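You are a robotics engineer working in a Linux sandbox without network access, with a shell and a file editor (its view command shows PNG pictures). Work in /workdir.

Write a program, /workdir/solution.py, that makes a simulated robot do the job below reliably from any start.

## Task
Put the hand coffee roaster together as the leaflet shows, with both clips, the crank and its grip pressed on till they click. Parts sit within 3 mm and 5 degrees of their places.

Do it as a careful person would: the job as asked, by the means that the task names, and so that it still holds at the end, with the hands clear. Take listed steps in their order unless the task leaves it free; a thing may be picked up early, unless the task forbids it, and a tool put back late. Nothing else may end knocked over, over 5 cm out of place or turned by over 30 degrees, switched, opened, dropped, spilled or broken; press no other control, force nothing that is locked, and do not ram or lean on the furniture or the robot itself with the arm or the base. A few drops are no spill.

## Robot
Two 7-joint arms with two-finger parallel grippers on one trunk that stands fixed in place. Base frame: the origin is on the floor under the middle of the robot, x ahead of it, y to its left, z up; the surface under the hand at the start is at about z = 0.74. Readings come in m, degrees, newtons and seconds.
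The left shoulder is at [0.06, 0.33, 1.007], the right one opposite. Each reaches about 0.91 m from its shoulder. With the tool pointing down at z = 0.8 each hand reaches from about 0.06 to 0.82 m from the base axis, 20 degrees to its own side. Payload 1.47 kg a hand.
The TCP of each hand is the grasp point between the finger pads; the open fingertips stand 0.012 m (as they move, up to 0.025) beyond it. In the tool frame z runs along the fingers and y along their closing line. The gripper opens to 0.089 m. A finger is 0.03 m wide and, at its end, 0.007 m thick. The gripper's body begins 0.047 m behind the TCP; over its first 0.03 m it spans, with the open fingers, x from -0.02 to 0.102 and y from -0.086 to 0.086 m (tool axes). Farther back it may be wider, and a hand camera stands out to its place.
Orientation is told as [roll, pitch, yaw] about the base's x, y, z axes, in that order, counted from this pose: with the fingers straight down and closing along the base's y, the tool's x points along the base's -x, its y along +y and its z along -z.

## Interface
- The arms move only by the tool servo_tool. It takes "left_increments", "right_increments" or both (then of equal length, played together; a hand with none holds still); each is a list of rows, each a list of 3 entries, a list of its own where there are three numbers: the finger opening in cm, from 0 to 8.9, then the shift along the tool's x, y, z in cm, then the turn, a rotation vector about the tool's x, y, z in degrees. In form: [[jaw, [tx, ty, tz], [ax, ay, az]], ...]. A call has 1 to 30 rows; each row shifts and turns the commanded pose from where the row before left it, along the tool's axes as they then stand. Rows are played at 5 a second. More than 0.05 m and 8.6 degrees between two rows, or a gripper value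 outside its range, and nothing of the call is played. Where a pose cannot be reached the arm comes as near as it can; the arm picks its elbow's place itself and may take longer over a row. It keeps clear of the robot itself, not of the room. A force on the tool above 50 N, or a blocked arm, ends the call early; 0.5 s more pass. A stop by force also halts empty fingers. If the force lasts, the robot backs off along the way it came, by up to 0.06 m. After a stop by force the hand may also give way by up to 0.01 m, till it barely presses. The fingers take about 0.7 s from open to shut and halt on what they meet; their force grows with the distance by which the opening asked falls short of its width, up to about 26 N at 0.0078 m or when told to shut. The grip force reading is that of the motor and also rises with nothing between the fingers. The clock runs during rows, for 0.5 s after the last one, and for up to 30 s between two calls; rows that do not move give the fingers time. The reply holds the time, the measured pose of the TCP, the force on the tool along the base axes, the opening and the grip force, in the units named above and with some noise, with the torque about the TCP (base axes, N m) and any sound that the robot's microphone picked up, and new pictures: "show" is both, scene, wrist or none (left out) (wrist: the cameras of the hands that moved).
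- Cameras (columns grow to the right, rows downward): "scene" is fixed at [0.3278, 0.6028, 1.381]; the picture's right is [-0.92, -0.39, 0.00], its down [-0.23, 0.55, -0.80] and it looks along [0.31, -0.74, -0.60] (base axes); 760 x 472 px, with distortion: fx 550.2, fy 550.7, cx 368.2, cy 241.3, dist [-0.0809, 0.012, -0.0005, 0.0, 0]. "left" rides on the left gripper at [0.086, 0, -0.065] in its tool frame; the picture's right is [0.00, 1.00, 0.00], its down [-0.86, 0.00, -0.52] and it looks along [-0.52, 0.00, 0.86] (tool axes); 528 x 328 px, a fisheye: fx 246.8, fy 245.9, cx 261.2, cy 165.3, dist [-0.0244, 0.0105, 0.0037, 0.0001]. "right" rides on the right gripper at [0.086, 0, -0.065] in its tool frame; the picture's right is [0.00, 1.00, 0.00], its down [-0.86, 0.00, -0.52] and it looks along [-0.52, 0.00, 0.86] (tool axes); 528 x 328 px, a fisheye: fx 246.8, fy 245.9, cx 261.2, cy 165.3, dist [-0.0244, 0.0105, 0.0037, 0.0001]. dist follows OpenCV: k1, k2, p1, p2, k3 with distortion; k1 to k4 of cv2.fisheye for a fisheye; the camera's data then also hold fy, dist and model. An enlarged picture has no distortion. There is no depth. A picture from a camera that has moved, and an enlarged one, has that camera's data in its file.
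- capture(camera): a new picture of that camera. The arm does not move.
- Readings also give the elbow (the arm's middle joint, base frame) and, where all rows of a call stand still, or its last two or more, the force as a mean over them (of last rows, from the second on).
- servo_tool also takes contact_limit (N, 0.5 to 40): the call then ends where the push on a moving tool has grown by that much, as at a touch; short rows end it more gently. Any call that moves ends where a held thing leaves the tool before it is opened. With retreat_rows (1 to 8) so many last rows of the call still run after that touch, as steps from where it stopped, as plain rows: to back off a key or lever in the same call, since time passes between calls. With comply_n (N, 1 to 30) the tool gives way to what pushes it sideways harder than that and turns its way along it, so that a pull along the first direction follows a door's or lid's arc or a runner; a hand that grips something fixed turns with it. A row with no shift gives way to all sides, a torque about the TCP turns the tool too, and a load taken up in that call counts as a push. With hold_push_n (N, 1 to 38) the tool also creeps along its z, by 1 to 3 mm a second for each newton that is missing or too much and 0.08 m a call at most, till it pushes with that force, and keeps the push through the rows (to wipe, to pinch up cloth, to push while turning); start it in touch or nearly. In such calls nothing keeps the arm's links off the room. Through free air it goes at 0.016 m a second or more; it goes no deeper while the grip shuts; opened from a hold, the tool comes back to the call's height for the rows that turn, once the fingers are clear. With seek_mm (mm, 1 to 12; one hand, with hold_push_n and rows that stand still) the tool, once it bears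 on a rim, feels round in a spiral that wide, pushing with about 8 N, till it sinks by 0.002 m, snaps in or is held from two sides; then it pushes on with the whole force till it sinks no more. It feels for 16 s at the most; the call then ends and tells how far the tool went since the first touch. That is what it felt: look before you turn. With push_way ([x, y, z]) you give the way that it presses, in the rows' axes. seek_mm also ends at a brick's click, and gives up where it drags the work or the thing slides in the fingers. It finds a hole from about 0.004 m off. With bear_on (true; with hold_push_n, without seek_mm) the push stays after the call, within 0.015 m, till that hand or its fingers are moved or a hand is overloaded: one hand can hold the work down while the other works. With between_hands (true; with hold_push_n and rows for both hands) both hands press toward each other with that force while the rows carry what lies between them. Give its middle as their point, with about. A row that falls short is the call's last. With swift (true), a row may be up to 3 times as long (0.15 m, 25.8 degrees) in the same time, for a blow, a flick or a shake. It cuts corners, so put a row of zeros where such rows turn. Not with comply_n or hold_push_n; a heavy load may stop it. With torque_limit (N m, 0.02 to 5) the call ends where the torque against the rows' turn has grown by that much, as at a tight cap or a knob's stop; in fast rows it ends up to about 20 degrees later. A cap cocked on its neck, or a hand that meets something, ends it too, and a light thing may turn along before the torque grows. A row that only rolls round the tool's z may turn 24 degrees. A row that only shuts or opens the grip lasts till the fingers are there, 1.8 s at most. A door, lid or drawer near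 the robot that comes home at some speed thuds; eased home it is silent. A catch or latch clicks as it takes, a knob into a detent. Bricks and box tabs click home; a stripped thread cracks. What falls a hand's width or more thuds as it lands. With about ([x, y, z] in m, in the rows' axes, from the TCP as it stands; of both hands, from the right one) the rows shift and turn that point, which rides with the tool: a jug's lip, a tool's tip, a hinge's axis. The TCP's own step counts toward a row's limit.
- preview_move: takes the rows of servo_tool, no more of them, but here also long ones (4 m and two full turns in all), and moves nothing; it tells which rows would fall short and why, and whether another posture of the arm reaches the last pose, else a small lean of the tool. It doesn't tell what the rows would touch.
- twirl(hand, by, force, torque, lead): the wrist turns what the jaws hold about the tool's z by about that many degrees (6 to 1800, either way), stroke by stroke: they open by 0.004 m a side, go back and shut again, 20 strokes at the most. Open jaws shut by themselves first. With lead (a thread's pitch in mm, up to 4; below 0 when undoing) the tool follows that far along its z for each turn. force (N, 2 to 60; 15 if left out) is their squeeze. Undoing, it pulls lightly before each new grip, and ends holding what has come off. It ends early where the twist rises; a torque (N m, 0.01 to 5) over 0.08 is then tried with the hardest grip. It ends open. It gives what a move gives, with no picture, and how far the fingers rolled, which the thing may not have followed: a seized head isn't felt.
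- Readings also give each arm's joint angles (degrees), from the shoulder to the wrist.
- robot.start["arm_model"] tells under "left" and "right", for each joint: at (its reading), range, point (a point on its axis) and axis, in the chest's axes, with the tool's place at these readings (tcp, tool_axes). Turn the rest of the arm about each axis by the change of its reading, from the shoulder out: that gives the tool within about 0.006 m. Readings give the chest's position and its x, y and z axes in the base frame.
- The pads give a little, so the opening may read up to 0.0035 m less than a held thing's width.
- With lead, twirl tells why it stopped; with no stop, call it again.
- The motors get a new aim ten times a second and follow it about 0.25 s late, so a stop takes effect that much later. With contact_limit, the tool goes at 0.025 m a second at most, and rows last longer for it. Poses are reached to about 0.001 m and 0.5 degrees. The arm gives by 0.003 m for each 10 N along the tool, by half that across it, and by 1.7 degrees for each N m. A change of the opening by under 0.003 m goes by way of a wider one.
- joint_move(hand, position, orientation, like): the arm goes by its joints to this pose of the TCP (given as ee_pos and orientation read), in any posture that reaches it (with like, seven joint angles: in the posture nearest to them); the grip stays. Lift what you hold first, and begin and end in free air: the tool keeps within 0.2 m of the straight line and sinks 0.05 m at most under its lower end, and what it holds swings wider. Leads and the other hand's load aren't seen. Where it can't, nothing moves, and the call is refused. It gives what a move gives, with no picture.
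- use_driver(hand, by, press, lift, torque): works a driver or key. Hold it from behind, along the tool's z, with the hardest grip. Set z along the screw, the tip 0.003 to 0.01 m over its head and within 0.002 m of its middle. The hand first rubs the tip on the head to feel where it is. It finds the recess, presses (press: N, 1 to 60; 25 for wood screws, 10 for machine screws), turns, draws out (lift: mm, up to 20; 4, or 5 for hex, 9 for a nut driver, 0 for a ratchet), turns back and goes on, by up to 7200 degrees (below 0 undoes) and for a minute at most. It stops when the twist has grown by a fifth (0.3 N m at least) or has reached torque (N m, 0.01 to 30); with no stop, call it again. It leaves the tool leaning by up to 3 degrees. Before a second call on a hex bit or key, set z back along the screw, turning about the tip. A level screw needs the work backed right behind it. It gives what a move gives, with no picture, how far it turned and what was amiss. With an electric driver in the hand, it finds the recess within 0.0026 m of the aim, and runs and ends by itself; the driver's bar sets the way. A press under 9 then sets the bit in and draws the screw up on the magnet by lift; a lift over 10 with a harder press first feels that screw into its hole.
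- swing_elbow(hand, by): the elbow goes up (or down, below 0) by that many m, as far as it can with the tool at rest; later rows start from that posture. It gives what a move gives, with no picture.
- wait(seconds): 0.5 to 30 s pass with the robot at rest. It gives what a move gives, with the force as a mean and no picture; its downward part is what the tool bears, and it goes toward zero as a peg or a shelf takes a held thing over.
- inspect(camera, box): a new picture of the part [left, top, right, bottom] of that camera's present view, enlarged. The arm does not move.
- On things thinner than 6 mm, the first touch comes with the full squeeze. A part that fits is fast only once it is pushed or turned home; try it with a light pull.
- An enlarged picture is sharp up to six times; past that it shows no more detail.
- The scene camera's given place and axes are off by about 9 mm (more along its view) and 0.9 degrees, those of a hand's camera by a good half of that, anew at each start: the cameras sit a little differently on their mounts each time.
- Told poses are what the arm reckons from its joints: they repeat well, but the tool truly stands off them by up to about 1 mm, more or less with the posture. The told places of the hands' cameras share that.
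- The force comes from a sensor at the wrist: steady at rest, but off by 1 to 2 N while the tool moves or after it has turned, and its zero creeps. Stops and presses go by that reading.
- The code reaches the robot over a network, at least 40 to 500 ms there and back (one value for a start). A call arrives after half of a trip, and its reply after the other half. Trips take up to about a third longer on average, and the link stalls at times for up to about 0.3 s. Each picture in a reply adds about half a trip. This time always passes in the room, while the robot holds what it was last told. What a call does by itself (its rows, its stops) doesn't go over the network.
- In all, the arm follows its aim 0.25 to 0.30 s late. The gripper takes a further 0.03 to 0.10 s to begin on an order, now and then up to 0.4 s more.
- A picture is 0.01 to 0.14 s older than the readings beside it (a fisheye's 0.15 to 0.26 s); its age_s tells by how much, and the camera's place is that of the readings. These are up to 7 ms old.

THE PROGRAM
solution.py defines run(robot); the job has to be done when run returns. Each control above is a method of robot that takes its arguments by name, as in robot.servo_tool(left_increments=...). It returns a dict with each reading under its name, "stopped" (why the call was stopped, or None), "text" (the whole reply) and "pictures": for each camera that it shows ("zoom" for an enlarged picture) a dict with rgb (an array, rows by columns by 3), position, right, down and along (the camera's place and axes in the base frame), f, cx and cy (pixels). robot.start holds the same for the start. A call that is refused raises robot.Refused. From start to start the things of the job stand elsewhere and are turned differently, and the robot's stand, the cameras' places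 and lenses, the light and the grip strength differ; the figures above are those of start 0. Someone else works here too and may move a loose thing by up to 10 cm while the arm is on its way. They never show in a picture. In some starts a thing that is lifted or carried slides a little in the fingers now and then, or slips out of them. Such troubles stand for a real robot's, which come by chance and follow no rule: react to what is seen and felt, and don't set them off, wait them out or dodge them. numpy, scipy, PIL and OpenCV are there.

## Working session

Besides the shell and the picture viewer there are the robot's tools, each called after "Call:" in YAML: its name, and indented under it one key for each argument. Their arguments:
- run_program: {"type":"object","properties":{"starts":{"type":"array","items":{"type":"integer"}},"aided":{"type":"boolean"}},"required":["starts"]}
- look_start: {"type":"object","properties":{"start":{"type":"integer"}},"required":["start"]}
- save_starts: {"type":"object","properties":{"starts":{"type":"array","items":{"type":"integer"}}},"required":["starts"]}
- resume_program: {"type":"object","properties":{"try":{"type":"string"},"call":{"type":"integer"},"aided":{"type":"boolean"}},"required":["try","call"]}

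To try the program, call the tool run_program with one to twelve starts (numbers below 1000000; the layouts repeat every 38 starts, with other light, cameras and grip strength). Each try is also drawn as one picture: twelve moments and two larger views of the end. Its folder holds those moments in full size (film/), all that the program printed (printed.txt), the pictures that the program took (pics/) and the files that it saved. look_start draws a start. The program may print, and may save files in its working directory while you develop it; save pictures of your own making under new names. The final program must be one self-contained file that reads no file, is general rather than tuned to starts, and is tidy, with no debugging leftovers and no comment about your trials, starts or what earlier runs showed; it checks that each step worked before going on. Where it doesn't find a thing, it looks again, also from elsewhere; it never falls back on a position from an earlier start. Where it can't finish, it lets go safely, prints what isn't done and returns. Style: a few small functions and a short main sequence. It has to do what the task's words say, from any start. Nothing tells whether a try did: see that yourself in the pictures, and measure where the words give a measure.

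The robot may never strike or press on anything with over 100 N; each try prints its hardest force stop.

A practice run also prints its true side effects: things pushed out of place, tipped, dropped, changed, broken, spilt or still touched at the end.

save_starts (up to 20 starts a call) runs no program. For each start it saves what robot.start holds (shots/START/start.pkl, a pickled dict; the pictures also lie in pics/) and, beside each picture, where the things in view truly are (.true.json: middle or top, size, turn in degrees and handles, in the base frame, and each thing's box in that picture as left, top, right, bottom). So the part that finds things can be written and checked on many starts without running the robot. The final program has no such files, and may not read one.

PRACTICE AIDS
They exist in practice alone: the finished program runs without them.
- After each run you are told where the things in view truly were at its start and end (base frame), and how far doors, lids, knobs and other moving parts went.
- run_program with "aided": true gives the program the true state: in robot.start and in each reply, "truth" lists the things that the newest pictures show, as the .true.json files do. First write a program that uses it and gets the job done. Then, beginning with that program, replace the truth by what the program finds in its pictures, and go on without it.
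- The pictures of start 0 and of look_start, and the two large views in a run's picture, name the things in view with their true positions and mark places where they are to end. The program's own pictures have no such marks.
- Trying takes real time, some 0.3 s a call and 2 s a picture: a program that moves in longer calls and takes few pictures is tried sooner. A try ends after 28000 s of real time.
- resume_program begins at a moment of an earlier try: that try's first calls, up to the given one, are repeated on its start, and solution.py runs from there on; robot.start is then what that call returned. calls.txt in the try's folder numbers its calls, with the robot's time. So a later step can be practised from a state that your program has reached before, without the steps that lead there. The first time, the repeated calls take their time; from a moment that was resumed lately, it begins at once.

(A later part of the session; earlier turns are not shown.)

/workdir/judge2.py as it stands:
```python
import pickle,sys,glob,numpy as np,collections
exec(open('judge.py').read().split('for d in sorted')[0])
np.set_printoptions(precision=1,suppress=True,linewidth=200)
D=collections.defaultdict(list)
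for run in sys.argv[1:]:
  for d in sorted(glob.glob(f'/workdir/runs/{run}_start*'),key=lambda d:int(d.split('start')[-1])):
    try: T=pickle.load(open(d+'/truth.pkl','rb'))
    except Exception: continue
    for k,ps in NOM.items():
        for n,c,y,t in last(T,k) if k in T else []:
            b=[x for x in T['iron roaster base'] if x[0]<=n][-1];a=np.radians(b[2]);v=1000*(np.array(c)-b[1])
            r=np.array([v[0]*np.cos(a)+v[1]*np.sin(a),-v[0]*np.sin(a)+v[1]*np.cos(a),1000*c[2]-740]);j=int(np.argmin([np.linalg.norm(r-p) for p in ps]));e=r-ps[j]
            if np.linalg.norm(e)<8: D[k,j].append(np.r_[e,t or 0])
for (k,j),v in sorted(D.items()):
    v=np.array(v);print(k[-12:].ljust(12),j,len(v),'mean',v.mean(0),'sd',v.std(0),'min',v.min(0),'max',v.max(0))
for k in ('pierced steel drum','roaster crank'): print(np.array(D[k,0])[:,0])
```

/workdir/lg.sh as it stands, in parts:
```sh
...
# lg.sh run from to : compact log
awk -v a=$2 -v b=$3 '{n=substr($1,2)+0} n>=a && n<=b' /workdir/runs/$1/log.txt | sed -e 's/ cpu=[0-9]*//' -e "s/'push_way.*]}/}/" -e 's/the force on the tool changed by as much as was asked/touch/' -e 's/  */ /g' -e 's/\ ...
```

Call:
run_program:
  starts: [1,3,4,7,8,14,18,19,38,47,51,55]
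  aided: true

```text
start 1: the program ran to its end; ended at 1853 s after 999 calls; force stops 0; side effects: none; picture: runs/017_start1/film.png
truly, at the start (base frame, m): iron roaster base middle [0.529, -0.045, 0.754], turned 0.0 degrees; chaff pan middle [0.759, 0.05, 0.751], turned 167.0 degrees; brass burner cup middle [0.407, 0.068, 0.754], turned 133.0 degrees; felt wick pad middle [0.517, 0.082, 0.748], turned -169.0 degrees; black flame ring middle [0.677, -0.043, 0.747], turned -107.0 degrees; snuffer lid middle [0.547, 0.152, 0.751], turned 155.0 degrees; copper wind shield middle [0.67, 0.186, 0.772], turned -98.0 degrees; red drum stand middle [0.745, 0.176, 0.802], turned -98.0 degrees; brass bearing block middle [0.588, -0.28, 0.748], turned -121.0 degrees; copper wind shield middle [0.707, 0.181, 0.772], turned -98.0 degrees; red drum stand middle [0.783, 0.17, 0.802], turned -98.0 degrees; brass bearing block middle [0.544, -0.208, 0.748], turned 144.0 degrees; pierced steel drum middle [0.764, -0.23, 0.773], turned 165.0 degrees; black keeper clip middle [0.375, -0.263, 0.749], turned -117.0 degrees; black keeper clip middle [0.644, -0.167, 0.749], turned -72.0 degrees; roaster crank middle [0.43, -0.186, 0.753], turned 43.0 degrees
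truly, at the end (base frame, m): iron roaster base middle [0.49, -0.05, 0.754], turned -100.0 degrees; chaff pan middle [0.49, -0.049, 0.761], turned 80.0 degrees; brass burner cup middle [0.49, -0.05, 0.768], turned 123.0 degrees; felt wick pad middle [0.489, -0.049, 0.766], turned -178.0 degrees; black flame ring middle [0.49, -0.049, 0.783], turned -101.0 degrees; snuffer lid middle [0.49, -0.049, 0.794], turned 129.0 degrees; copper wind shield middle [0.525, -0.056, 0.776], turned -100.0 degrees; red drum stand middle [0.49, 0.013, 0.813], turned 170.0 degrees; brass bearing block middle [0.588, -0.28, 0.748], turned -121.0 degrees; copper wind shield middle [0.455, -0.044, 0.776], turned -100.0 degrees; red drum stand middle [0.479, -0.111, 0.806], turned 170.0 degrees; brass bearing block middle [0.598, -0.178, 0.748], turned 142.0 degrees; pierced steel drum middle [0.764, -0.23, 0.773], turned 165.0 degrees; black keeper clip middle [0.375, -0.263, 0.749], turned -117.0 degrees; black keeper clip middle [0.644, -0.167, 0.749], turned -72.0 degrees; roaster crank middle [0.43, -0.186, 0.753], turned 43.0 degrees
422 the bearing block stops 27 mm short of its seat
478 the bearing block stops 35 mm short of its seat
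557 the bearing block stops 35 mm short of its seat
613 the bearing block stops 34 mm short of its seat
645 the fingers hold 0 mm instead of 15 mm
720 the bearing block stops 34 mm short of its seat
799 the bearing block stops 33 mm short of its seat
856 the bearing block stops 35 mm short of its seat
935 the bearing block stops 35 mm short of its seat
991 the bearing block stops 35 mm short of its seat
Stopped, as the bearing block stops 35 mm short of its seat. Not fitted: bearing block, bearing block, drum, clip, clip, crank, grip

start 3: the program ran to its end; ended at 2231 s after 888 calls; force stops 0; side effects: none; picture: runs/017_start3/film.png
truly, at the start (base frame, m): iron roaster base middle [0.498, 0.005, 0.754], turned -177.0 degrees; chaff pan middle [0.66, 0.028, 0.751], turned -88.0 degrees; brass burner cup middle [0.374, 0.339, 0.754], turned -169.0 degrees; felt wick pad middle [0.354, 0.211, 0.748], turned -124.0 degrees; black flame ring middle [0.447, 0.146, 0.747], turned 125.0 degrees; snuffer lid middle [0.724, 0.15, 0.751], turned 171.0 degrees; copper wind shield middle [0.623, 0.287, 0.772], turned -98.0 degrees; red drum stand middle [0.698, 0.276, 0.802], turned -98.0 degrees; brass bearing block middle [0.457, -0.1, 0.748], turned 52.0 degrees; copper wind shield middle [0.661, 0.281, 0.772], turned -98.0 degrees; red drum stand middle [0.736, 0.27, 0.802], turned -98.0 degrees; brass bearing block middle [0.581, 0.09, 0.748], turned -73.0 degrees; pierced steel drum middle [0.711, -0.178, 0.773], turned -175.0 degrees; black keeper clip middle [0.561, -0.211, 0.749], turned -22.0 degrees; black keeper clip middle [0.465, -0.163, 0.749], turned -41.0 degrees; roaster crank middle [0.564, -0.08, 0.753], turned 169.0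 degrees
truly, at the end (base frame, m): iron roaster base middle [0.471, 0.02, 0.754], turned -90.0 degrees; chaff pan middle [0.471, 0.02, 0.761], turned -90.0 degrees; brass burner cup middle [0.471, 0.02, 0.768], turned 86.0 degrees; felt wick pad middle [0.47, 0.019, 0.766], turned -140.0 degrees; black flame ring middle [0.47, 0.019, 0.783], turned 110.0 degrees; snuffer lid middle [0.47, 0.019, 0.794], turned 155.0 degrees; copper wind shield middle [0.506, 0.02, 0.776], turned 90.0 degrees; red drum stand middle [0.47, 0.081, 0.806], turned 0.0 degrees; brass bearing block middle [0.471, 0.082, 0.846], turned -180.0 degrees; copper wind shield middle [0.435, 0.019, 0.776], turned -90.0 degrees; red drum stand middle [0.47, -0.043, 0.806], turned -180.0 degrees; brass bearing block middle [0.471, -0.042, 0.846], turned 0.0 degrees; pierced steel drum middle [0.471, 0.011, 0.847], turned -180.0 degrees; black keeper clip middle [0.47, -0.043, 0.863], turned -1.0 degrees; black keeper clip middle [0.47, 0.081, 0.863], turned -180.0 degrees; roaster crank middle [0.471, -0.072, 0.829], turned 2.0 degrees
356 the wind shield has slipped out of the fingers
552 the wind shield is not where it was
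619 the bearing block has slipped out of the fingers
684 the right hand does not get to its place

start 4: the program ran to its end; ended at 1629 s after 635 calls; force stops 0; side effects: none; picture: runs/017_start4/film.png
truly, at the start (base frame, m): iron roaster base middle [0.475, 0.122, 0.754], turned -180.0 degrees; chaff pan middle [0.669, -0.043, 0.751], turned -77.0 degrees; brass burner cup middle [0.765, 0.297, 0.754], turned -111.0 degrees; felt wick pad middle [0.622, 0.179, 0.748], turned 84.0 degrees; black flame ring middle [0.497, 0.276, 0.747], turned -103.0 degrees; snuffer lid middle [0.509, -0.021, 0.751], turned 32.0 degrees; copper wind shield middle [0.688, 0.19, 0.772], turned -90.0 degrees; red drum stand middle [0.764, 0.19, 0.802], turned -90.0 degrees; brass bearing block middle [0.577, 0.012, 0.748], turned -28.0 degrees; copper wind shield middle [0.726, 0.19, 0.772], turned -90.0 degrees; red drum stand middle [0.802, 0.19, 0.802], turned -90.0 degrees; brass bearing block middle [0.524, -0.204, 0.748], turned 174.0 degrees; pierced steel drum middle [0.746, -0.213, 0.773], turned -149.0 degrees; black keeper clip middle [0.779, 0.049, 0.749], turned 140.0 degrees; black keeper clip middle [0.644, -0.152, 0.749], turned 67.0 degrees; roaster crank middle [0.503, 0.039, 0.753], turned -13.0 degrees
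truly, at the end (base frame, m): iron roaster base middle [0.42, -0.07, 0.754], turned -90.0 degrees; chaff pan middle [0.42, -0.071, 0.761], turned -90.0 degrees; brass burner cup middle [0.421, -0.071, 0.768], turned 174.0 degrees; felt wick pad middle [0.42, -0.07, 0.766], turned 56.0 degrees; black flame ring middle [0.421, -0.071, 0.783], turned -147.0 degrees; snuffer lid middle [0.421, -0.07, 0.794], turned 15.0 degrees; copper wind shield middle [0.455, -0.071, 0.776], turned -90.0 degrees; red drum stand middle [0.421, -0.009, 0.806], turned -180.0 degrees; brass bearing block middle [0.42, -0.132, 0.846], turned 0.0 degrees; copper wind shield middle [0.384, -0.07, 0.776], turned -90.0 degrees; red drum stand middle [0.42, -0.133, 0.806], turned -180.0 degrees; brass bearing block middle [0.421, -0.008, 0.846], turned -180.0 degrees; pierced steel drum middle [0.42, -0.078, 0.847], turned 180.0 degrees; black keeper clip middle [0.42, -0.133, 0.863], turned -180.0 degrees; black keeper clip middle [0.421, -0.009, 0.863], turned 180.0 degrees; roaster crank middle [0.42, -0.161, 0.829], turned 0.0 degrees

start 7: the program ran to its end; ended at 1394 s after 642 calls; force stops 0; side effects: none; picture: runs/017_start7/film.png
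truly, at the start (base frame, m): iron roaster base middle [0.489, 0.001, 0.754], turned 15.0 degrees; chaff pan middle [0.752, -0.012, 0.751], turned -84.0 degrees; brass burner cup middle [0.319, 0.174, 0.754], turned 165.0 degrees; felt wick pad middle [0.61, 0.154, 0.748], turned 14.0 degrees; black flame ring middle [0.625, -0.021, 0.747], turned -54.0 degrees; snuffer lid middle [0.616, 0.066, 0.751], turned -136.0 degrees; copper wind shield middle [0.685, 0.216, 0.772], turned -87.0 degrees; red drum stand middle [0.761, 0.22, 0.802], turned -87.0 degrees; brass bearing block middle [0.516, 0.121, 0.748], turned 12.0 degrees; copper wind shield middle [0.723, 0.218, 0.772], turned -87.0 degrees; red drum stand middle [0.799, 0.222, 0.802], turned -87.0 degrees; brass bearing block middle [0.539, -0.144, 0.748], turned -137.0 degrees; pierced steel drum middle [0.786, -0.174, 0.773], turned 180.0 degrees; black keeper clip middle [0.607, -0.093, 0.749], turned -176.0 degrees; black keeper clip middle [0.669, -0.189, 0.749], turned -65.0 degrees; roaster crank middle [0.466, -0.153, 0.753], turned 6.0 degrees
truly, at the end (base frame, m): iron roaster base middle [0.46, -0.011, 0.754], turned -100.0 degrees; chaff pan middle [0.46, -0.011, 0.761], turned -100.0 degrees; brass burner cup middle [0.46, -0.011, 0.768], turned 140.0 degrees; felt wick pad middle [0.46, -0.01, 0.766], turned -11.0 degrees; black flame ring middle [0.461, -0.01, 0.783], turned -34.0 degrees; snuffer lid middle [0.461, -0.011, 0.794], turned -161.0 degrees; copper wind shield middle [0.495, -0.017, 0.776], turned -100.0 degrees; red drum stand middle [0.471, 0.05, 0.806], turned 170.0 degrees; brass bearing block middle [0.472, 0.05, 0.846], turned -10.0 degrees; copper wind shield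 middle [0.424, -0.006, 0.776], turned -100.0 degrees; red drum stand middle [0.45, -0.072, 0.806], turned 170.0 degrees; brass bearing block middle [0.45, -0.072, 0.846], turned 170.0 degrees; pierced steel drum middle [0.46, -0.02, 0.847], turned 170.0 degrees; black keeper clip middle [0.471, 0.05, 0.863], turned 171.0 degrees; black keeper clip middle [0.45, -0.072, 0.863], turned -10.0 degrees; roaster crank middle [0.445, -0.102, 0.829], turned -2.0 degrees

start 8: the program ran to its end; ended at 1858 s after 753 calls; force stops 0; side effects: none; picture: runs/017_start8/film.png
truly, at the start (base frame, m): iron roaster base middle [0.568, -0.036, 0.754], turned -78.0 degrees; chaff pan middle [0.706, 0.038, 0.751], turned 28.0 degrees; brass burner cup middle [0.528, 0.146, 0.754], turned -123.0 degrees; felt wick pad middle [0.316, 0.108, 0.748], turned 13.0 degrees; black flame ring middle [0.389, 0.306, 0.747], turned 111.0 degrees; snuffer lid middle [0.381, 0.002, 0.751], turned -176.0 degrees; copper wind shield middle [0.597, 0.165, 0.772], turned -90.0 degrees; red drum stand middle [0.673, 0.165, 0.802], turned -90.0 degrees; brass bearing block middle [0.321, -0.119, 0.748], turned -164.0 degrees; copper wind shield middle [0.635, 0.165, 0.772], turned -90.0 degrees; red drum stand middle [0.711, 0.165, 0.802], turned -90.0 degrees; brass bearing block middle [0.375, -0.12, 0.748], turned 142.0 degrees; pierced steel drum middle [0.734, -0.188, 0.773], turned 177.0 degrees; black keeper clip middle [0.494, -0.226, 0.749], turned 22.0 degrees; black keeper clip middle [0.445, -0.087, 0.749], turned 93.0 degrees; roaster crank middle [0.516, -0.168, 0.753], turned -49.0 degrees
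truly, at the end (base frame, m): iron roaster base middle [0.549, -0.01, 0.754], turned -100.0 degrees; chaff pan middle [0.549, -0.01, 0.761], turned 80.0 degrees; brass burner cup middle [0.549, -0.01, 0.768], turned -121.0 degrees; felt wick pad middle [0.549, -0.01, 0.766], turned -24.0 degrees; black flame ring middle [0.549, -0.01, 0.783], turned 86.0 degrees; snuffer lid middle [0.549, -0.01, 0.794], turned -171.0 degrees; copper wind shield middle [0.584, -0.016, 0.776], turned -100.0 degrees; red drum stand middle [0.56, 0.051, 0.806], turned 170.0 degrees; brass bearing block middle [0.561, 0.051, 0.846], turned 170.0 degrees; copper wind shield middle [0.514, -0.004, 0.776], turned -99.0 degrees; red drum stand middle [0.539, -0.071, 0.806], turned -10.0 degrees; brass bearing block middle [0.54, -0.071, 0.846], turned 170.0 degrees; pierced steel drum middle [0.549, -0.019, 0.847], turned 170.0 degrees; black keeper clip middle [0.539, -0.071, 0.863], turned -10.0 degrees; black keeper clip middle [0.56, 0.051, 0.863], turned 170.0 degrees; roaster crank middle [0.535, -0.101, 0.829], turned 166.0 degrees
220 the burner cup has slipped out of the fingers
344 the stand has slipped out of the fingers

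start 14: the program ran to its end; ended at 1269 s after 588 calls; force stops 0; side effects: none; picture: runs/017_start14/film.png
truly, at the start (base frame, m): iron roaster base middle [0.548, -0.015, 0.754], turned -95.0 degrees; chaff pan middle [0.626, -0.271, 0.751], turned 99.0 degrees; brass burner cup middle [0.385, 0.098, 0.754], turned 56.0 degrees; felt wick pad middle [0.651, 0.031, 0.748], turned -101.0 degrees; black flame ring middle [0.448, -0.106, 0.747], turned 3.0 degrees; snuffer lid middle [0.488, 0.147, 0.751], turned 42.0 degrees; copper wind shield middle [0.578, 0.184, 0.772], turned -102.0 degrees; red drum stand middle [0.652, 0.168, 0.802], turned -102.0 degrees; brass bearing block middle [0.4, -0.007, 0.748], turned 70.0 degrees; copper wind shield middle [0.615, 0.176, 0.772], turned -102.0 degrees; red drum stand middle [0.689, 0.16, 0.802], turned -102.0 degrees; brass bearing block middle [0.381, -0.226, 0.748], turned 14.0 degrees; pierced steel drum middle [0.733, -0.242, 0.773], turned -179.0 degrees; black keeper clip middle [0.426, -0.186, 0.749], turned -177.0 degrees; black keeper clip middle [0.491, -0.19, 0.749], turned -112.0 degrees; roaster crank middle [0.679, -0.115, 0.753], turned 177.0 degrees
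truly, at the end (base frame, m): iron roaster base middle [0.548, -0.015, 0.754], turned -95.0 degrees; chaff pan middle [0.549, -0.015, 0.761], turned 85.0 degrees; brass burner cup middle [0.548, -0.014, 0.768], turned 96.0 degrees; felt wick pad middle [0.548, -0.014, 0.766], turned -105.0 degrees; black flame ring middle [0.549, -0.014, 0.783], turned 13.0 degrees; snuffer lid middle [0.549, -0.014, 0.794], turned 23.0 degrees; copper wind shield middle [0.584, -0.017, 0.776], turned -95.0 degrees; red drum stand middle [0.553, 0.047, 0.806], turned 175.0 degrees; brass bearing block middle [0.543, -0.076, 0.846], turned -5.0 degrees; copper wind shield middle [0.513, -0.012, 0.776], turned -95.0 degrees; red drum stand middle [0.544, -0.077, 0.806], turned 175.0 degrees; brass bearing block middle [0.553, 0.047, 0.846], turned -4.0 degrees; pierced steel drum middle [0.547, -0.023, 0.847], turned 176.0 degrees; black keeper clip middle [0.553, 0.047, 0.863], turned 176.0 degrees; black keeper clip middle [0.544, -0.077, 0.863], turned -6.0 degrees; roaster crank middle [0.541, -0.105, 0.829], turned 169.0 degrees

start 18: the program ran to its end; ended at 1632 s after 739 calls; force stops 0; side effects: none; picture: runs/017_start18/film.png
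truly, at the start (base frame, m): iron roaster base middle [0.605, 0.043, 0.754], turned -88.0 degrees; chaff pan middle [0.723, 0.1, 0.751], turned 104.0 degrees; brass burner cup middle [0.55, 0.262, 0.754], turned 124.0 degrees; felt wick pad middle [0.488, 0.16, 0.748], turned -75.0 degrees; black flame ring middle [0.553, -0.109, 0.747], turned 87.0 degrees; snuffer lid middle [0.681, -0.083, 0.751], turned -102.0 degrees; copper wind shield middle [0.675, 0.269, 0.772], turned -102.0 degrees; red drum stand middle [0.75, 0.253, 0.802], turned -102.0 degrees; brass bearing block middle [0.504, 0.005, 0.748], turned 73.0 degrees; copper wind shield middle [0.712, 0.261, 0.772], turned -102.0 degrees; red drum stand middle [0.787, 0.246, 0.802], turned -102.0 degrees; brass bearing block middle [0.459, -0.031, 0.748], turned -65.0 degrees; pierced steel drum middle [0.78, -0.11, 0.773], turned 178.0 degrees; black keeper clip middle [0.508, 0.072, 0.749], turned -11.0 degrees; black keeper clip middle [0.66, -0.199, 0.749], turned 53.0 degrees; roaster crank middle [0.605, -0.131, 0.753], turned -84.0 degrees
truly, at the end (base frame, m): iron roaster base middle [0.605, 0.043, 0.754], turned -88.0 degrees; chaff pan middle [0.606, 0.043, 0.761], turned 92.0 degrees; brass burner cup middle [0.606, 0.043, 0.768], turned 36.0 degrees; felt wick pad middle [0.605, 0.044, 0.766], turned -88.0 degrees; black flame ring middle [0.605, 0.044, 0.783], turned 105.0 degrees; snuffer lid middle [0.605, 0.044, 0.794], turned -83.0 degrees; copper wind shield middle [0.641, 0.043, 0.776], turned -88.0 degrees; red drum stand middle [0.603, 0.105, 0.806], turned -178.0 degrees; brass bearing block middle [0.607, -0.018, 0.846], turned -178.0 degrees; copper wind shield middle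 [0.57, 0.041, 0.776], turned -88.0 degrees; red drum stand middle [0.607, -0.019, 0.806], turned -178.0 degrees; brass bearing block middle [0.604, 0.105, 0.846], turned 2.0 degrees; pierced steel drum middle [0.606, 0.035, 0.847], turned -179.0 degrees; black keeper clip middle [0.603, 0.105, 0.863], turned 2.0 degrees; black keeper clip middle [0.607, -0.019, 0.863], turned 2.0 degrees; roaster crank middle [0.608, -0.047, 0.829], turned 4.0 degrees
242 the fingers hold 0 mm instead of 16 mm
420 the wind shield stops 12 mm short of its seat
622 the fingers met something on their way

start 19: the program ran to its end; ended at 1308 s after 590 calls; force stops 0; side effects: none; picture: runs/017_start19/film.png
truly, at the start (base frame, m): iron roaster base middle [0.544, -0.075, 0.754], turned -78.0 degrees; chaff pan middle [0.696, -0.031, 0.751], turned 22.0 degrees; brass burner cup middle [0.55, -0.212, 0.754], turned -6.0 degrees; felt wick pad middle [0.417, -0.025, 0.748], turned 152.0 degrees; black flame ring middle [0.427, -0.134, 0.747], turned 54.0 degrees; snuffer lid middle [0.356, 0.046, 0.751], turned -21.0 degrees; copper wind shield middle [0.546, 0.149, 0.772], turned -124.0 degrees; red drum stand middle [0.61, 0.107, 0.802], turned -124.0 degrees; brass bearing block middle [0.565, -0.337, 0.748], turned -7.0 degrees; copper wind shield middle [0.578, 0.128, 0.772], turned -124.0 degrees; red drum stand middle [0.641, 0.086, 0.802], turned -124.0 degrees; brass bearing block middle [0.415, -0.076, 0.748], turned 178.0 degrees; pierced steel drum middle [0.738, -0.273, 0.773], turned 178.0 degrees; black keeper clip middle [0.718, -0.143, 0.749], turned -78.0 degrees; black keeper clip middle [0.436, -0.225, 0.749], turned -15.0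 degrees; roaster crank middle [0.653, -0.316, 0.753], turned 25.0 degrees
truly, at the end (base frame, m): iron roaster base middle [0.544, -0.075, 0.754], turned -78.0 degrees; chaff pan middle [0.545, -0.074, 0.761], turned 102.0 degrees; brass burner cup middle [0.545, -0.075, 0.768], turned -84.0 degrees; felt wick pad middle [0.544, -0.075, 0.766], turned 135.0 degrees; black flame ring middle [0.545, -0.075, 0.783], turned 51.0 degrees; snuffer lid middle [0.545, -0.076, 0.794], turned -38.0 degrees; copper wind shield middle [0.579, -0.068, 0.776], turned -79.0 degrees; red drum stand middle [0.531, -0.015, 0.806], turned -168.0 degrees; brass bearing block middle [0.557, -0.135, 0.846], turned 12.0 degrees; copper wind shield middle [0.51, -0.083, 0.776], turned -78.0 degrees; red drum stand middle [0.558, -0.136, 0.806], turned -168.0 degrees; brass bearing block middle [0.532, -0.014, 0.846], turned -168.0 degrees; pierced steel drum middle [0.547, -0.084, 0.847], turned -168.0 degrees; black keeper clip middle [0.558, -0.136, 0.863], turned 12.0 degrees; black keeper clip middle [0.531, -0.015, 0.863], turned 12.0 degrees; roaster crank middle [0.564, -0.165, 0.829], turned 13.0 degrees
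138 the fingers hold 3 mm instead of 58 mm

start 38: the program ran to its end; ended at 1456 s after 675 calls; force stops 0; side effects: none; picture: runs/017_start38/film.png
truly, at the start (base frame, m): iron roaster base middle [0.61, -0.096, 0.754], turned 91.0 degrees; chaff pan middle [0.746, -0.062, 0.751], turned -22.0 degrees; brass burner cup middle [0.472, -0.098, 0.754], turned -12.0 degrees; felt wick pad middle [0.528, 0.187, 0.748], turned 85.0 degrees; black flame ring middle [0.551, 0.097, 0.747], turned 18.0 degrees; snuffer lid middle [0.869, 0.187, 0.751], turned 18.0 degrees; copper wind shield middle [0.648, 0.056, 0.772], turned -59.0 degrees; red drum stand middle [0.713, 0.095, 0.802], turned -59.0 degrees; brass bearing block middle [0.569, -0.345, 0.748], turned -121.0 degrees; copper wind shield middle [0.68, 0.075, 0.772], turned -59.0 degrees; red drum stand middle [0.746, 0.114, 0.802], turned -59.0 degrees; brass bearing block middle [0.472, 0.027, 0.748], turned 167.0 degrees; pierced steel drum middle [0.775, -0.262, 0.773], turned 164.0 degrees; black keeper clip middle [0.516, -0.23, 0.749], turned -34.0 degrees; black keeper clip middle [0.681, -0.359, 0.749], turned 55.0 degrees; roaster crank middle [0.387, -0.085, 0.753], turned 52.0 degrees
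truly, at the end (base frame, m): iron roaster base middle [0.561, -0.03, 0.754], turned -90.0 degrees; chaff pan middle [0.561, -0.03, 0.761], turned 90.0 degrees; brass burner cup middle [0.561, -0.03, 0.768], turned 3.0 degrees; felt wick pad middle [0.561, -0.031, 0.766], turned 69.0 degrees; black flame ring middle [0.56, -0.03, 0.783], turned 1.0 degrees; snuffer lid middle [0.56, -0.03, 0.794], turned 33.0 degrees; copper wind shield middle [0.597, -0.03, 0.776], turned -90.0 degrees; red drum stand middle [0.56, 0.031, 0.806], turned 0.0 degrees; brass bearing block middle [0.561, -0.092, 0.846], turned -180.0 degrees; copper wind shield middle [0.526, -0.03, 0.776], turned -90.0 degrees; red drum stand middle [0.561, -0.092, 0.806], turned 0.0 degrees; brass bearing block middle [0.56, 0.032, 0.846], turned 0.0 degrees; pierced steel drum middle [0.561, -0.038, 0.847], turned -180.0 degrees; black keeper clip middle [0.56, 0.031, 0.863], turned 1.0 degrees; black keeper clip middle [0.561, -0.092, 0.863], turned -180.0 degrees; roaster crank middle [0.561, -0.121, 0.829], turned -180.0 degrees
139 the fingers met something on their way
382 the wind shield stops 13 mm short of its seat

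start 47: the program ran to its end; ended at 2264 s after 867 calls; force stops 0; side effects: none; picture: runs/017_start47/film.png
truly, at the start (base frame, m): iron roaster base middle [0.538, 0.038, 0.754], turned -80.0 degrees; chaff pan middle [0.668, 0.049, 0.751], turned 87.0 degrees; brass burner cup middle [0.337, -0.038, 0.754], turned 108.0 degrees; felt wick pad middle [0.549, 0.261, 0.748], turned 64.0 degrees; black flame ring middle [0.537, 0.171, 0.747], turned 64.0 degrees; snuffer lid middle [0.741, 0.017, 0.751], turned 133.0 degrees; copper wind shield middle [0.616, 0.254, 0.772], turned -107.0 degrees; red drum stand middle [0.689, 0.232, 0.802], turned -107.0 degrees; brass bearing block middle [0.523, -0.1, 0.748], turned 68.0 degrees; copper wind shield middle [0.653, 0.243, 0.772], turned -107.0 degrees; red drum stand middle [0.725, 0.22, 0.802], turned -107.0 degrees; brass bearing block middle [0.433, 0.07, 0.748], turned 6.0 degrees; pierced steel drum middle [0.718, -0.104, 0.773], turned -176.0 degrees; black keeper clip middle [0.611, -0.13, 0.749], turned -15.0 degrees; black keeper clip middle [0.392, -0.071, 0.749], turned 81.0 degrees; roaster crank middle [0.392, -0.152, 0.753], turned 10.0 degrees
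truly, at the end (base frame, m): iron roaster base middle [0.538, 0.038, 0.754], turned -80.0 degrees; chaff pan middle [0.538, 0.038, 0.761], turned 100.0 degrees; brass burner cup middle [0.537, 0.038, 0.768], turned 88.0 degrees; felt wick pad middle [0.537, 0.038, 0.766], turned 43.0 degrees; black flame ring middle [0.537, 0.037, 0.783], turned 44.0 degrees; copper wind shield middle [0.573, 0.044, 0.776], turned -80.0 degrees; red drum stand middle [0.527, 0.099, 0.806], turned -170.0 degrees; brass bearing block middle [0.547, -0.023, 0.846], turned -170.0 degrees; copper wind shield middle [0.503, 0.033, 0.776], turned -81.0 degrees; red drum stand middle [0.548, -0.023, 0.806], turned -170.0 degrees; brass bearing block middle [0.526, 0.1, 0.846], turned -170.0 degrees; pierced steel drum middle [0.538, 0.029, 0.847], turned -170.0 degrees; black keeper clip middle [0.548, -0.023, 0.863], turned 10.0 degrees; black keeper clip middle [0.527, 0.099, 0.863], turned -171.0 degrees; roaster crank middle [0.552, -0.052, 0.829], turned 12.0 degrees; wooden crank grip middle [0.554, -0.064, 0.809], turned -170.0 degrees
260 the fingers hold 0 mm instead of 33 mm
624 the grip is not where it was

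start 51: the program ran to its end; ended at 1752 s after 718 calls; force stops 0; side effects: none; picture: runs/017_start51/film.png
truly, at the start (base frame, m): iron roaster base middle [0.39, 0.046, 0.754], turned 52.0 degrees; chaff pan middle [0.581, -0.007, 0.751], turned -30.0 degrees; brass burner cup middle [0.606, 0.119, 0.754], turned 136.0 degrees; felt wick pad middle [0.532, 0.289, 0.748], turned -147.0 degrees; black flame ring middle [0.383, 0.188, 0.747], turned -66.0 degrees; snuffer lid middle [0.501, 0.23, 0.751], turned 23.0 degrees; copper wind shield middle [0.634, 0.249, 0.772], turned -88.0 degrees; red drum stand middle [0.71, 0.252, 0.802], turned -88.0 degrees; brass bearing block middle [0.461, -0.098, 0.748], turned 72.0 degrees; copper wind shield middle [0.672, 0.251, 0.772], turned -88.0 degrees; red drum stand middle [0.748, 0.254, 0.802], turned -88.0 degrees; brass bearing block middle [0.392, -0.124, 0.748], turned 86.0 degrees; pierced steel drum middle [0.617, -0.176, 0.773], turned 178.0 degrees; black keeper clip middle [0.471, -0.206, 0.749], turned 155.0 degrees; black keeper clip middle [0.766, -0.214, 0.749], turned 49.0 degrees; roaster crank middle [0.694, 0.095, 0.753], turned 68.0 degrees
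truly, at the end (base frame, m): iron roaster base middle [0.441, 0.041, 0.754], turned -100.0 degrees; chaff pan middle [0.441, 0.041, 0.761], turned -100.0 degrees; brass burner cup middle [0.441, 0.041, 0.768], turned -114.0 degrees; felt wick pad middle [0.441, 0.04, 0.766], turned -173.0 degrees; black flame ring middle [0.441, 0.041, 0.783], turned -77.0 degrees; snuffer lid middle [0.442, 0.04, 0.794], turned -1.0 degrees; copper wind shield middle [0.476, 0.035, 0.776], turned 80.0 degrees; red drum stand middle [0.452, 0.102, 0.806], turned 170.0 degrees; brass bearing block middle [0.431, -0.02, 0.846], turned 170.0 degrees; copper wind shield middle [0.406, 0.047, 0.776], turned -100.0 degrees; red drum stand middle [0.431, -0.02, 0.806], turned -10.0 degrees; brass bearing block middle [0.452, 0.102, 0.846], turned 170.0 degrees; pierced steel drum middle [0.441, 0.033, 0.847], turned 170.0 degrees; black keeper clip middle [0.452, 0.102, 0.863], turned -10.0 degrees; black keeper clip middle [0.431, -0.02, 0.863], turned 170.0 degrees; roaster crank middle [0.427, -0.049, 0.829], turned 168.0 degrees
313 the snuffer lid has slipped out of the fingers
555 the clip has slipped out of the fingers

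start 55: the program ran to its end; ended at 1932 s after 862 calls; force stops 0; side effects: none; picture: runs/017_start55/film.png
truly, at the start (base frame, m): iron roaster base middle [0.593, -0.148, 0.754], turned 87.0 degrees; chaff pan middle [0.718, -0.085, 0.751], turned -80.0 degrees; brass burner cup middle [0.49, 0.095, 0.754], turned -40.0 degrees; felt wick pad middle [0.647, 0.189, 0.748], turned -110.0 degrees; black flame ring middle [0.405, -0.026, 0.747], turned -2.0 degrees; snuffer lid middle [0.565, 0.127, 0.751], turned -143.0 degrees; copper wind shield middle [0.638, 0.09, 0.772], turned -90.0 degrees; red drum stand middle [0.714, 0.09, 0.802], turned -90.0 degrees; brass bearing block middle [0.497, -0.223, 0.748], turned -82.0 degrees; copper wind shield middle [0.676, 0.09, 0.772], turned -90.0 degrees; red drum stand middle [0.752, 0.09, 0.802], turned -90.0 degrees; brass bearing block middle [0.707, -0.179, 0.748], turned 128.0 degrees; pierced steel drum middle [0.715, -0.333, 0.773], turned -176.0 degrees; black keeper clip middle [0.447, -0.139, 0.749], turned 13.0 degrees; black keeper clip middle [0.587, 0.036, 0.749], turned 74.0 degrees; roaster crank middle [0.547, -0.303, 0.753], turned -72.0 degrees
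truly, at the end (base frame, m): iron roaster base middle [0.491, -0.02, 0.754], turned -90.0 degrees; chaff pan middle [0.491, -0.02, 0.761], turned -90.0 degrees; brass burner cup middle [0.491, -0.02, 0.768], turned -130.0 degrees; felt wick pad middle [0.491, -0.02, 0.766], turned -139.0 degrees; black flame ring middle [0.49, -0.021, 0.783], turned -2.0 degrees; snuffer lid middle [0.491, -0.021, 0.794], turned -159.0 degrees; copper wind shield middle [0.526, -0.02, 0.776], turned -90.0 degrees; red drum stand middle [0.491, 0.042, 0.806], turned 180.0 degrees; brass bearing block middle [0.49, 0.042, 0.846], turned 0.0 degrees; copper wind shield middle [0.456, -0.019, 0.776], turned -90.0 degrees; red drum stand middle [0.49, -0.082, 0.806], turned 180.0 degrees; brass bearing block middle [0.49, -0.082, 0.846], turned 0.0 degrees; pierced steel drum middle [0.49, -0.029, 0.847], turned 180.0 degrees; black keeper clip middle [0.491, 0.071, 0.749], turned -180.0 degrees; black keeper clip middle [0.49, -0.082, 0.863], turned -1.0 degrees; roaster crank middle [0.49, -0.112, 0.829], turned 1.0 degrees
449 the fingers hold 0 mm instead of 15 mm
470 the fingers hold 0 mm instead of 15 mm
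493 the fingers hold 0 mm instead of 15 mm
514 the fingers hold 0 mm instead of 15 mm
700 the clip stops 12 mm short of its seat
702 refused: it found no way there; nothing moved
```

```bash
cd /workdir; python3 judge.py 017 | cut -c1-220; python3 judge2.py 017; grep -h "CENTRED\|TAKE_HOLD" runs/017_start*/log.txt | sed -e 's/ cpu=[0-9]*//; s/  */ /g' | cut -c1-150 | head -90
```

```text
 1 pan 1.0 cup 0.0 pad 1.5 ring 1.0 lid 1.1 stand 13.0! stand 0.2 shiel 0.2 shiel 0.2 block 223.6! block 167.9! drum 332.8! clip 216.4! clip 207.7! crank 99.3!
 3 pan 0.0 cup 0.0 pad 1.5 ring 1.4 lid 1.5 stand 1.4 stand 1.4 shiel 0.4 shiel 1.2 block 0.0 block 0.0 drum 0.3 clip 1.5 clip 1.5 crank 0.8
 4 pan 1.0 cup 1.4 pad 0.5 ring 1.4 lid 1.1 stand 1.4 stand 1.0 shiel 1.1 shiel 0.6 block 0.0 block 1.0 drum 0.7 clip 1.1 clip 1.5 crank 0.2
 7 pan 0.0 cup 0.0 pad 1.1 ring 1.4 lid 1.1 stand 0.2 stand 0.8 shiel 0.2 shiel 1.6 block 1.2 block 0.8 drum 1.6 clip 0.6 clip 0.9 crank 1.5
 8 pan 0.0 cup 0.0 pad 0.5 ring 0.0 lid 0.5 stand 0.2 stand 0.8 shiel 0.2 shiel 0.2 block 1.2 block 1.8 drum 1.6 clip 0.9 clip 0.6 crank 2.2
14 pan 1.0 cup 1.0 pad 1.1 ring 1.4 lid 1.5 stand 0.5 stand 1.4 shiel 1.3 shiel 0.3 block 0.9 block 0.5 drum 0.7 clip 0.7 clip 1.5 crank 1.3
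18 pan 1.0 cup 1.0 pad 1.1 ring 1.0 lid 1.1 stand 0.2 stand 0.2 shiel 1.4 shiel 0.9 block 1.0 block 1.2 drum 1.0 clip 0.5 clip 0.5 crank 1.2
19 pan 1.4 cup 1.0 pad 0.5 ring 1.0 lid 1.5 stand 0.7 stand 1.2 shiel 0.5 shiel 0.9 block 0.7 block 1.0 drum 1.3 clip 1.3 clip 0.8 crank 1.3
38 pan 0.0 cup 0.0 pad 1.1 ring 1.0 lid 1.1 stand 1.4 stand 0.0 shiel 0.6 shiel 0.4 block 0.0 block 1.0 drum 0.7 clip 1.5 clip 0.5 crank 0.2
47 pan 0.0 cup 1.0 pad 1.1 ring 1.4 lid 1.1 stand 0.2 stand 0.8 shiel 0.2 shiel 1.2 block 1.8 block 1.6 drum 1.6 clip 0.9 clip 0.6 crank 1.8
51 pan 0.0 cup 0.0 pad 1.1 ring 0.0 lid 1.5 stand 0.2 stand 0.8 shiel 0.2 shiel 0.2 block 0.8 block 0.2 drum 1.6 clip 0.6 clip 0.9 crank 1.8
55 pan 0.0 cup 0.0 pad 0.5 ring 1.4 lid 1.1 stand 0.0 stand 1.0 shiel 0.4 shiel 1.1 block 1.0 block 1.0 drum 1.0 clip 117.1! clip 1.1 crank 1.3
k flame ring 0 12 mean [-0. -0.  0.  0.] sd [0.8 0.8 0.  0. ] min [-1.2 -1.2  0.   0. ] max [1. 1. 0. 0.]
 keeper clip 0 11 mean [0.2 0.2 0.5 0. ] sd [0.4 0.8 0.  0. ] min [-0.2 -1.   0.5  0. ] max [1.  1.4 0.5 0. ]
 keeper clip 1 10 mean [ 0.3 -0.1  0.5  0. ] sd [0.5 0.6 0.  0. ] min [-0.2 -1.   0.5  0. ] max [1.  1.  0.5 0. ]
earing block 0 11 mean [-0.3  0.1  0.   0. ] sd [0.3 0.9 0.  0. ] min [-1.  -1.7  0.   0. ] max [0.  1.7 0.  0. ]
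earing block 1 11 mean [-0.2  0.2  0.   0. ] sd [0.3 0.9 0.  0. ] min [-1.1 -1.1  0.   0. ] max [0.  1.2 0.  0. ]
s burner cup 0 12 mean [0.  0.2 0.  0. ] sd [0.4 0.6 0.  0. ] min [-1. -1.  0.  0.] max [1. 1. 0. 0.]
chaff pan    0 12 mean [-0.1  0.3  0.   0. ] sd [0.5 0.5 0.  0. ] min [-1.  -0.2  0.   0. ] max [1.  1.2 0.  0. ]
 wind shield 0 12 mean [0.1 0.1 0.  0.2] sd [0.6 0.4 0.  0.6] min [-1.1 -0.4  0.   0. ] max [1.3 0.6 0.  2. ]
 wind shield 1 12 mean [ 0.2 -0.   0.   0.2] sd [0.7 0.4 0.  0.6] min [-1.2 -0.9  0.   0. ] max [1.3 0.5 0.  2. ]
elt wick pad 0 12 mean [-0.1 -0.3  0.5  0. ] sd [0.7 0.5 0.  0. ] min [-1.  -1.2  0.5  0. ] max [1.  0.2 0.5 0. ]
d steel drum 0 11 mean [-0.2  0.3  0.  90. ] sd [0.5 1.  0.  0. ] min [-0.8 -1.6  0.  90. ] max [ 0.7  1.6  0.  90. ]
d drum stand 0 12 mean [0.2 0.1 0.  0. ] sd [0.4 0.8 0.  0. ] min [-0.2 -1.   0.   0. ] max [1.  1.4 0.  0. ]
d drum stand 1 11 mean [ 0.3 -0.1  0.   0. ] sd [0.5 0.6 0.  0. ] min [-0.2 -1.   0.   0. ] max [1. 1. 0. 0.]
oaster crank 0 11 mean [ 0.2  0.3  0.  90. ] sd [0.7 1.1 0.  0. ] min [-1.2 -1.8  0.  90. ] max [ 1.  2.  0. 90.]
snuffer lid  0 12 mean [ 0.   0.1 -0.5  0. ] sd [0.8 0.8 0.  0. ] min [-1.1 -1.  -0.5  0. ] max [ 1.2  1.2 -0.5  0. ]
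[ 0.3 -0.7  0.2  0.2 -0.6 -0.7  0.7 -0.7  0.2 -0.8  0.3]
[ 0.8 -0.2  1.   0.8 -0.9 -1.2  1.  -0.2 -0.1 -0.1  0.8]
[387 t=813] CENTRED snuffer lid [-0.6 0.4 -0. ]
[487 t=1032] TAKE_HOLD left 56 [550.4 5.8 857.6] [-0. -0. -1.] lid [-0.6 0.4 -0. ] drum [-0.5 0.3 0. ]
[508 t=1079] TAKE_HOLD right 56 [547.7 -12.7 847.6] [-0. -0. -1.] lid [-0.6 0.4 -0. ] drum [-1.6 0. 0. ]
[525 t=1116] CENTRED drum [0. 0. 0.]
[547 t=1172] TAKE_HOLD left 56 [550.1 5.6 857.6] [-0. -0. -1.] lid [-0.6 0.4 -0. ] drum [0. 0. 0.]
[569 t=1225] TAKE_HOLD left 56 [547.8 -13.2 847.6] [-0. -0. -1.] lid [-0.6 0.4 -0. ] drum [-1.2 -0. 0. ]
[586 t=1260] CENTRED drum [-0.6 -0. 0. ]
[515 t=1108] TAKE_HOLD left 15.9 [608.3 45.1 820.9] [-0. -0.2 -1. ] lid [0.8 2.6 0. ] drum (0, 0, 0)
[532 t=1147] CENTRED snuffer lid [-0.8 -0.8 0. ]
[657 t=1437] TAKE_HOLD left 56 [605.3 62.7 857.8] [ 0. -0. -1.] lid [-0.8 -0.8 0. ] drum [-0.4 0.9 0. ]
[679 t=1482] TAKE_HOLD left 56 [605.1 44.4 847.8] [ 0. -0. -1.] lid [-0.8 -0.8 0. ] drum [-1.9 0. 0. ]
[697 t=1524] CENTRED drum [0.2 0. 0. ]
[716 t=1577] TAKE_HOLD left 56 [605.1 61.9 857.8] [ 0. -0. -1.] lid [-0.8 -0.8 0. ] drum [0.2 0. 0. ]
[738 t=1627] CENTRED drum [-0.9 0. 0. ]
[410 t=905] CENTRED snuffer lid [ 0.6 0.3 -0. ]
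[495 t=1090] TAKE_HOLD left 56 [540.9 -55.4 857.3] [ 0. -0. -1.] lid [ 0.6 0.3 -0. ] drum [-0.3 -0.5 0. ]
[515 t=1133] TAKE_HOLD right 56 [544.1 -72.6 847.3] [ 0. -0. -1.] lid [ 0.6 0.3 -0. ] drum [-3. -0. 0.]
[532 t=1170] CENTRED drum [0.6 0. 0. ]
[551 t=1218] TAKE_HOLD left 56 [540.3 -55.8 857.3] [ 0. -0. -1.] lid [ 0.6 0.3 -0. ] drum [0.6 0. 0. ]
[572 t=1268] TAKE_HOLD right 56 [544.1 -73. 847.3] [ 0. -0. -1.] lid [ 0.6 0.3 -0. ] drum [-2. -0. 0.]
[589 t=1304] CENTRED drum [0. 0. 0.]
[680 t=1767] CENTRED snuffer lid [ 0.8 -0.5 -0. ]
[785 t=2010] TAKE_HOLD left 56 [470.3 39.6 858.7] [ 0. -0. -1.] lid [ 0.8 -0.5 -0. ] drum [-1.1 0.1 0. ]
[813 t=2065] TAKE_HOLD right 56 [469.9 21.1 848.7] [ 0. -0. -1.] lid [ 0.8 -0.5 -0. ] drum [-2.2 -0. 0. ]
[830 t=2101] CENTRED drum [-0.1 -0. 0. ]
[848 t=2141] TAKE_HOLD left 56 [469.8 38.5 858.7] [ 0. -0. -1.] lid [ 0.8 -0.5 -0. ] drum [-0.1 -0. 0. ]
[870 t=2190] TAKE_HOLD right 56 [470.7 24.4 848.7] [ 0. -0. -1.] lid [ 0.8 -0.5 -0. ] drum [-5.6 -0. 0. ]
[887 t=2227] CENTRED drum [-0.1 0. 0. ]
[479 t=1023] TAKE_HOLD right 15.9 [563.1 -33.5 821.6] [-0. 0.2 -1. ] lid [-0.6 2.7 -0. ] drum (0, 0, 0)
[496 t=1061] CENTRED snuffer lid [-0.7 -0.1 -0. ]
[593 t=1262] TAKE_HOLD left 56 [563.3 -9.8 857.6] [ 0. -0. -1.] lid [-0.7 -0.1 -0. ] drum [-0.6 1.7 0. ]
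[614 t=1311] CENTRED drum [-1.2 0. -0. ]
[635 t=1366] TAKE_HOLD left 56 [561.2 -8.8 857.6] [ 0. -0. -1.] lid [-0.7 -0.1 -0. ] drum [-1.2 0. -0. ]
[657 t=1416] TAKE_HOLD right 56 [560.5 -27.6 847.6] [ 0. -0. -1.] lid [-0.7 -0.1 -0. ] drum [-3.2 0. -0. ]
[674 t=1451] CENTRED drum [-0.6 0. 0. ]
[422 t=1069] CENTRED snuffer lid [-0.1 1.9 -0. ]
[517 t=1314] TAKE_HOLD left 56 [420.7 -49. 857.6] [ 0. -0. -1.] lid [-0.1 1.9 -0. ] drum [-0.5 0.5 0. ]
[538 t=1369] TAKE_HOLD left 56 [420.9 -67.9 847.6] [ 0. -0. -1.] lid [-0.1 1.9 -0. ] drum [-2.9 0. 0. ]
[558 t=1425] TAKE_HOLD left 56 [420.9 -68.6 857.6] [ 0. -0. -1.] lid [-0.1 1.9 -0. ] drum [-2.4 0. -0. ]
[576 t=1472] TAKE_HOLD left 56 [420.9 -68.2 853.6] [-0. -0. -1.] lid [-0.1 1.9 -0. ] drum [-2.6 -0. 0. ]
[593 t=1513] CENTRED drum [0.8 0. 0. ]
[612 t=1564] TAKE_HOLD left 56 [420.7 -51. 857.6] [-0. -0. -1.] lid [-0.1 1.9 -0. ] drum [0.8 0. 0. ]
[633 t=1619] CENTRED drum [-0.8 0. 0. ]
[482 t=1122] CENTRED snuffer lid [ 0.7 -0.5 0. ]
[579 t=1344] TAKE_HOLD left 56 [533.5 59.6 857.2] [ 0. -0. -1.] lid [ 0.7 -0.5 0. ] drum [-0.5 0.2 0. ]
[603 t=1391] TAKE_HOLD left 56 [536.4 42. 847.2] [ 0. -0. -1.] lid [ 0.7 -0.5 0. ] drum [-2.7 0. 0. ]
[621 t=1435] CENTRED drum [-0.7 0. 0. ]
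[827 t=2170] TAKE_HOLD left 56 [533.1 58.9 857.9] [ 0. -0. -1.] lid [ 0.7 -0.5 0. ] drum [-0.7 0. 0. ]
[849 t=2221] TAKE_HOLD right 56 [535.2 41.6 847.9] [ 0. -0. -1.] lid [ 0.7 -0.5 0. ] drum [-2.7 0. 0. ]
[866 t=2259] CENTRED drum [-0.3 0. 0. ]
[500 t=1217] CENTRED snuffer lid [0.5 0.9 0. ]
[616 t=1499] TAKE_HOLD left 56 [445.6 61.1 858.9] [-0. -0. -1.] lid [0.5 0.9 0. ] drum [-0.3 0.5 0. ]
[640 t=1562] TAKE_HOLD right 56 [442.7 44.7 848.9] [-0. -0. -1.] lid [0.5 0.9 0. ] drum [-3.5 0. 0. ]
[657 t=1601] CENTRED drum [1. 0. 0.]
[677 t=1655] TAKE_HOLD left 56 [444.5 59.8 858.9] [-0. -0. -1.] lid [0.5 0.9 0. ] drum [1. 0. 0.]
[699 t=1704] TAKE_HOLD left 56 [442.6 43.5 848.9] [-0. -0. -1.] lid [0.5 0.9 0. ] drum [-2.4 0. 0. ]
[717 t=1748] CENTRED drum [-0.5 0. 0. ]
[597 t=1340] CENTRED snuffer lid [ 0.8 0.1 -0. ]
[754 t=1682] TAKE_HOLD left 56 [489.5 1.1 856.7] [-0. -0. -1.] lid [ 0.8 0.1 -0. ] drum [-2.1 0.8 0. ]
[782 t=1733] TAKE_HOLD right 56 [490.6 -16.9 846.7] [-0. -0. -1.] lid [ 0.8 0.1 -0. ] drum [-3.8 -0. -0. ]
[800 t=1776] CENTRED drum [0.6 0. 0. ]
[822 t=1836] TAKE_HOLD left 56 [489.7 -1.9 856.7] [-0. -0. -1.] lid [ 0.8 0.1 -0. ] drum [0.6 0. 0. ]
[843 t=1884] TAKE_HOLD right 56 [489.1 -17.8 846.7] [ 0. -0. -1.] lid [ 0.8 0.1 -0. ] drum [-2.4 -0. 0. ]
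[861 t=1927] CENTRED drum [0. 0. 0.]
[433 t=941] CENTRED snuffer lid [-0.3 0.9 0. ]
[541 t=1157] TAKE_HOLD left 56 [464.7 9.1 857.6] [-0. -0. -1.] lid [-0.3 0.9 0. ] drum [0.2 0.4 0. ]
[562 t=1204] TAKE_HOLD right 56 [461.5 -7.6 847.6] [-0. -0. -1.] lid [-0.3 0.9 0. ] drum [-2.9 0. 0. ]
[579 t=1241] CENTRED drum [-0.9 0. 0. ]
[601 t=1298] TAKE_HOLD left 56 [465. 10. 857.6] [-0. -0. -1.] lid [-0.3 0.9 0. ] drum [-0.9 0. 0. ]
[623 t=1351] TAKE_HOLD left 56 [461.2 -8.7 847.6] [-0. -0. -1.] lid [-0.3 0.9 0. ] drum [-1.7 -0. 0. ]
[640 t=1386] CENTRED drum [0.6 0. 0. ]
[531 t=1316] CENTRED snuffer lid [ 0.7 0.3 -0. ]
[638 t=1577] TAKE_HOLD left 56 [553. 11.1 857. ] [-0. -0. -1.] lid [ 0.7 0.3 -0. ] drum [-1. 0.7 0. ]
[661 t=1636] TAKE_HOLD left 56 [550.4 -7.9 847. ] [-0. -0. -1.] lid [ 0.7 0.3 -0. ] drum [-3. 0. 0.]
[678 t=1675] CENTRED drum [0.1 0. 0. ]
[697 t=1722] TAKE_HOLD left 56 [553. 9.8 857. ] [-0. -0. -1.] lid [ 0.7 0.3 -0. ] drum [0.1 0. 0. ]
[718 t=1774] TAKE_HOLD left 56 [550.8 -6.1 847. ] [-0. -0. -1.] lid [ 0.7 0.3 -0. ] drum [-4.9 0. 0. ]
[735 t=1812] TAKE_HOLD right 56 [550. -9.5 853. ] [-0. -0. -1.] lid [ 0.7 0.3 -0. ] drum [-1.4 0. 0. ]
[752 t=1853] CENTRED drum [0.8 0. 0. ]
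```

```bash
cd /workdir && grep -n "=====" runs/017_start1/log.txt | cut -c1-70; grep -n "=====" runs/017_start55/log.txt | cut -c1-70
```

```text
194:[150 t=415 cpu=107] ===== (0, 'chaff pan')
222:[171 t=453 cpu=112] ===== (1, 'burner cup')
252:[194 t=494 cpu=117] ===== (2, 'wick')
282:[217 t=527 cpu=121] ===== (3, 'flame ring')
311:[239 t=559 cpu=126] ===== (4, 'snuffer lid')
341:[262 t=597 cpu=131] ===== (5, 'stand')
376:[289 t=640 cpu=137] ===== (6, 'stand')
406:[312 t=681 cpu=142] ===== (7, 'wind shield')
443:[341 t=732 cpu=150] ===== (8, 'wind shield')
478:[368 t=776 cpu=158] ===== (9, 'bearing block')
220:[210 t=574 cpu=126] ===== (0, 'chaff pan')
249:[232 t=613 cpu=130] ===== (1, 'burner cup')
279:[255 t=655 cpu=134] ===== (2, 'wick')
309:[278 t=694 cpu=138] ===== (3, 'flame ring')
339:[301 t=734 cpu=143] ===== (4, 'snuffer lid')
369:[324 t=772 cpu=148] ===== (5, 'stand')
399:[347 t=816 cpu=154] ===== (6, 'stand')
436:[376 t=869 cpu=160] ===== (7, 'wind shield')
490:[419 t=938 cpu=174] ===== (8, 'wind shield')
520:[442 t=980 cpu=179] ===== (9, 'bearing block')
702:[565 t=1271 cpu=217] ===== (10, 'bearing block')
742:[597 t=1340 cpu=223] ===== (11, 'drum')
772:[620 t=1394 cpu=233] ===== (12, 'clip')
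803:[644 t=1444 cpu=237] ===== (13, 'clip')
912:[735 t=1638 cpu=301] ===== (14, 'crank')
986:[800 t=1776 cpu=310] ===== (15, 'grip')
```

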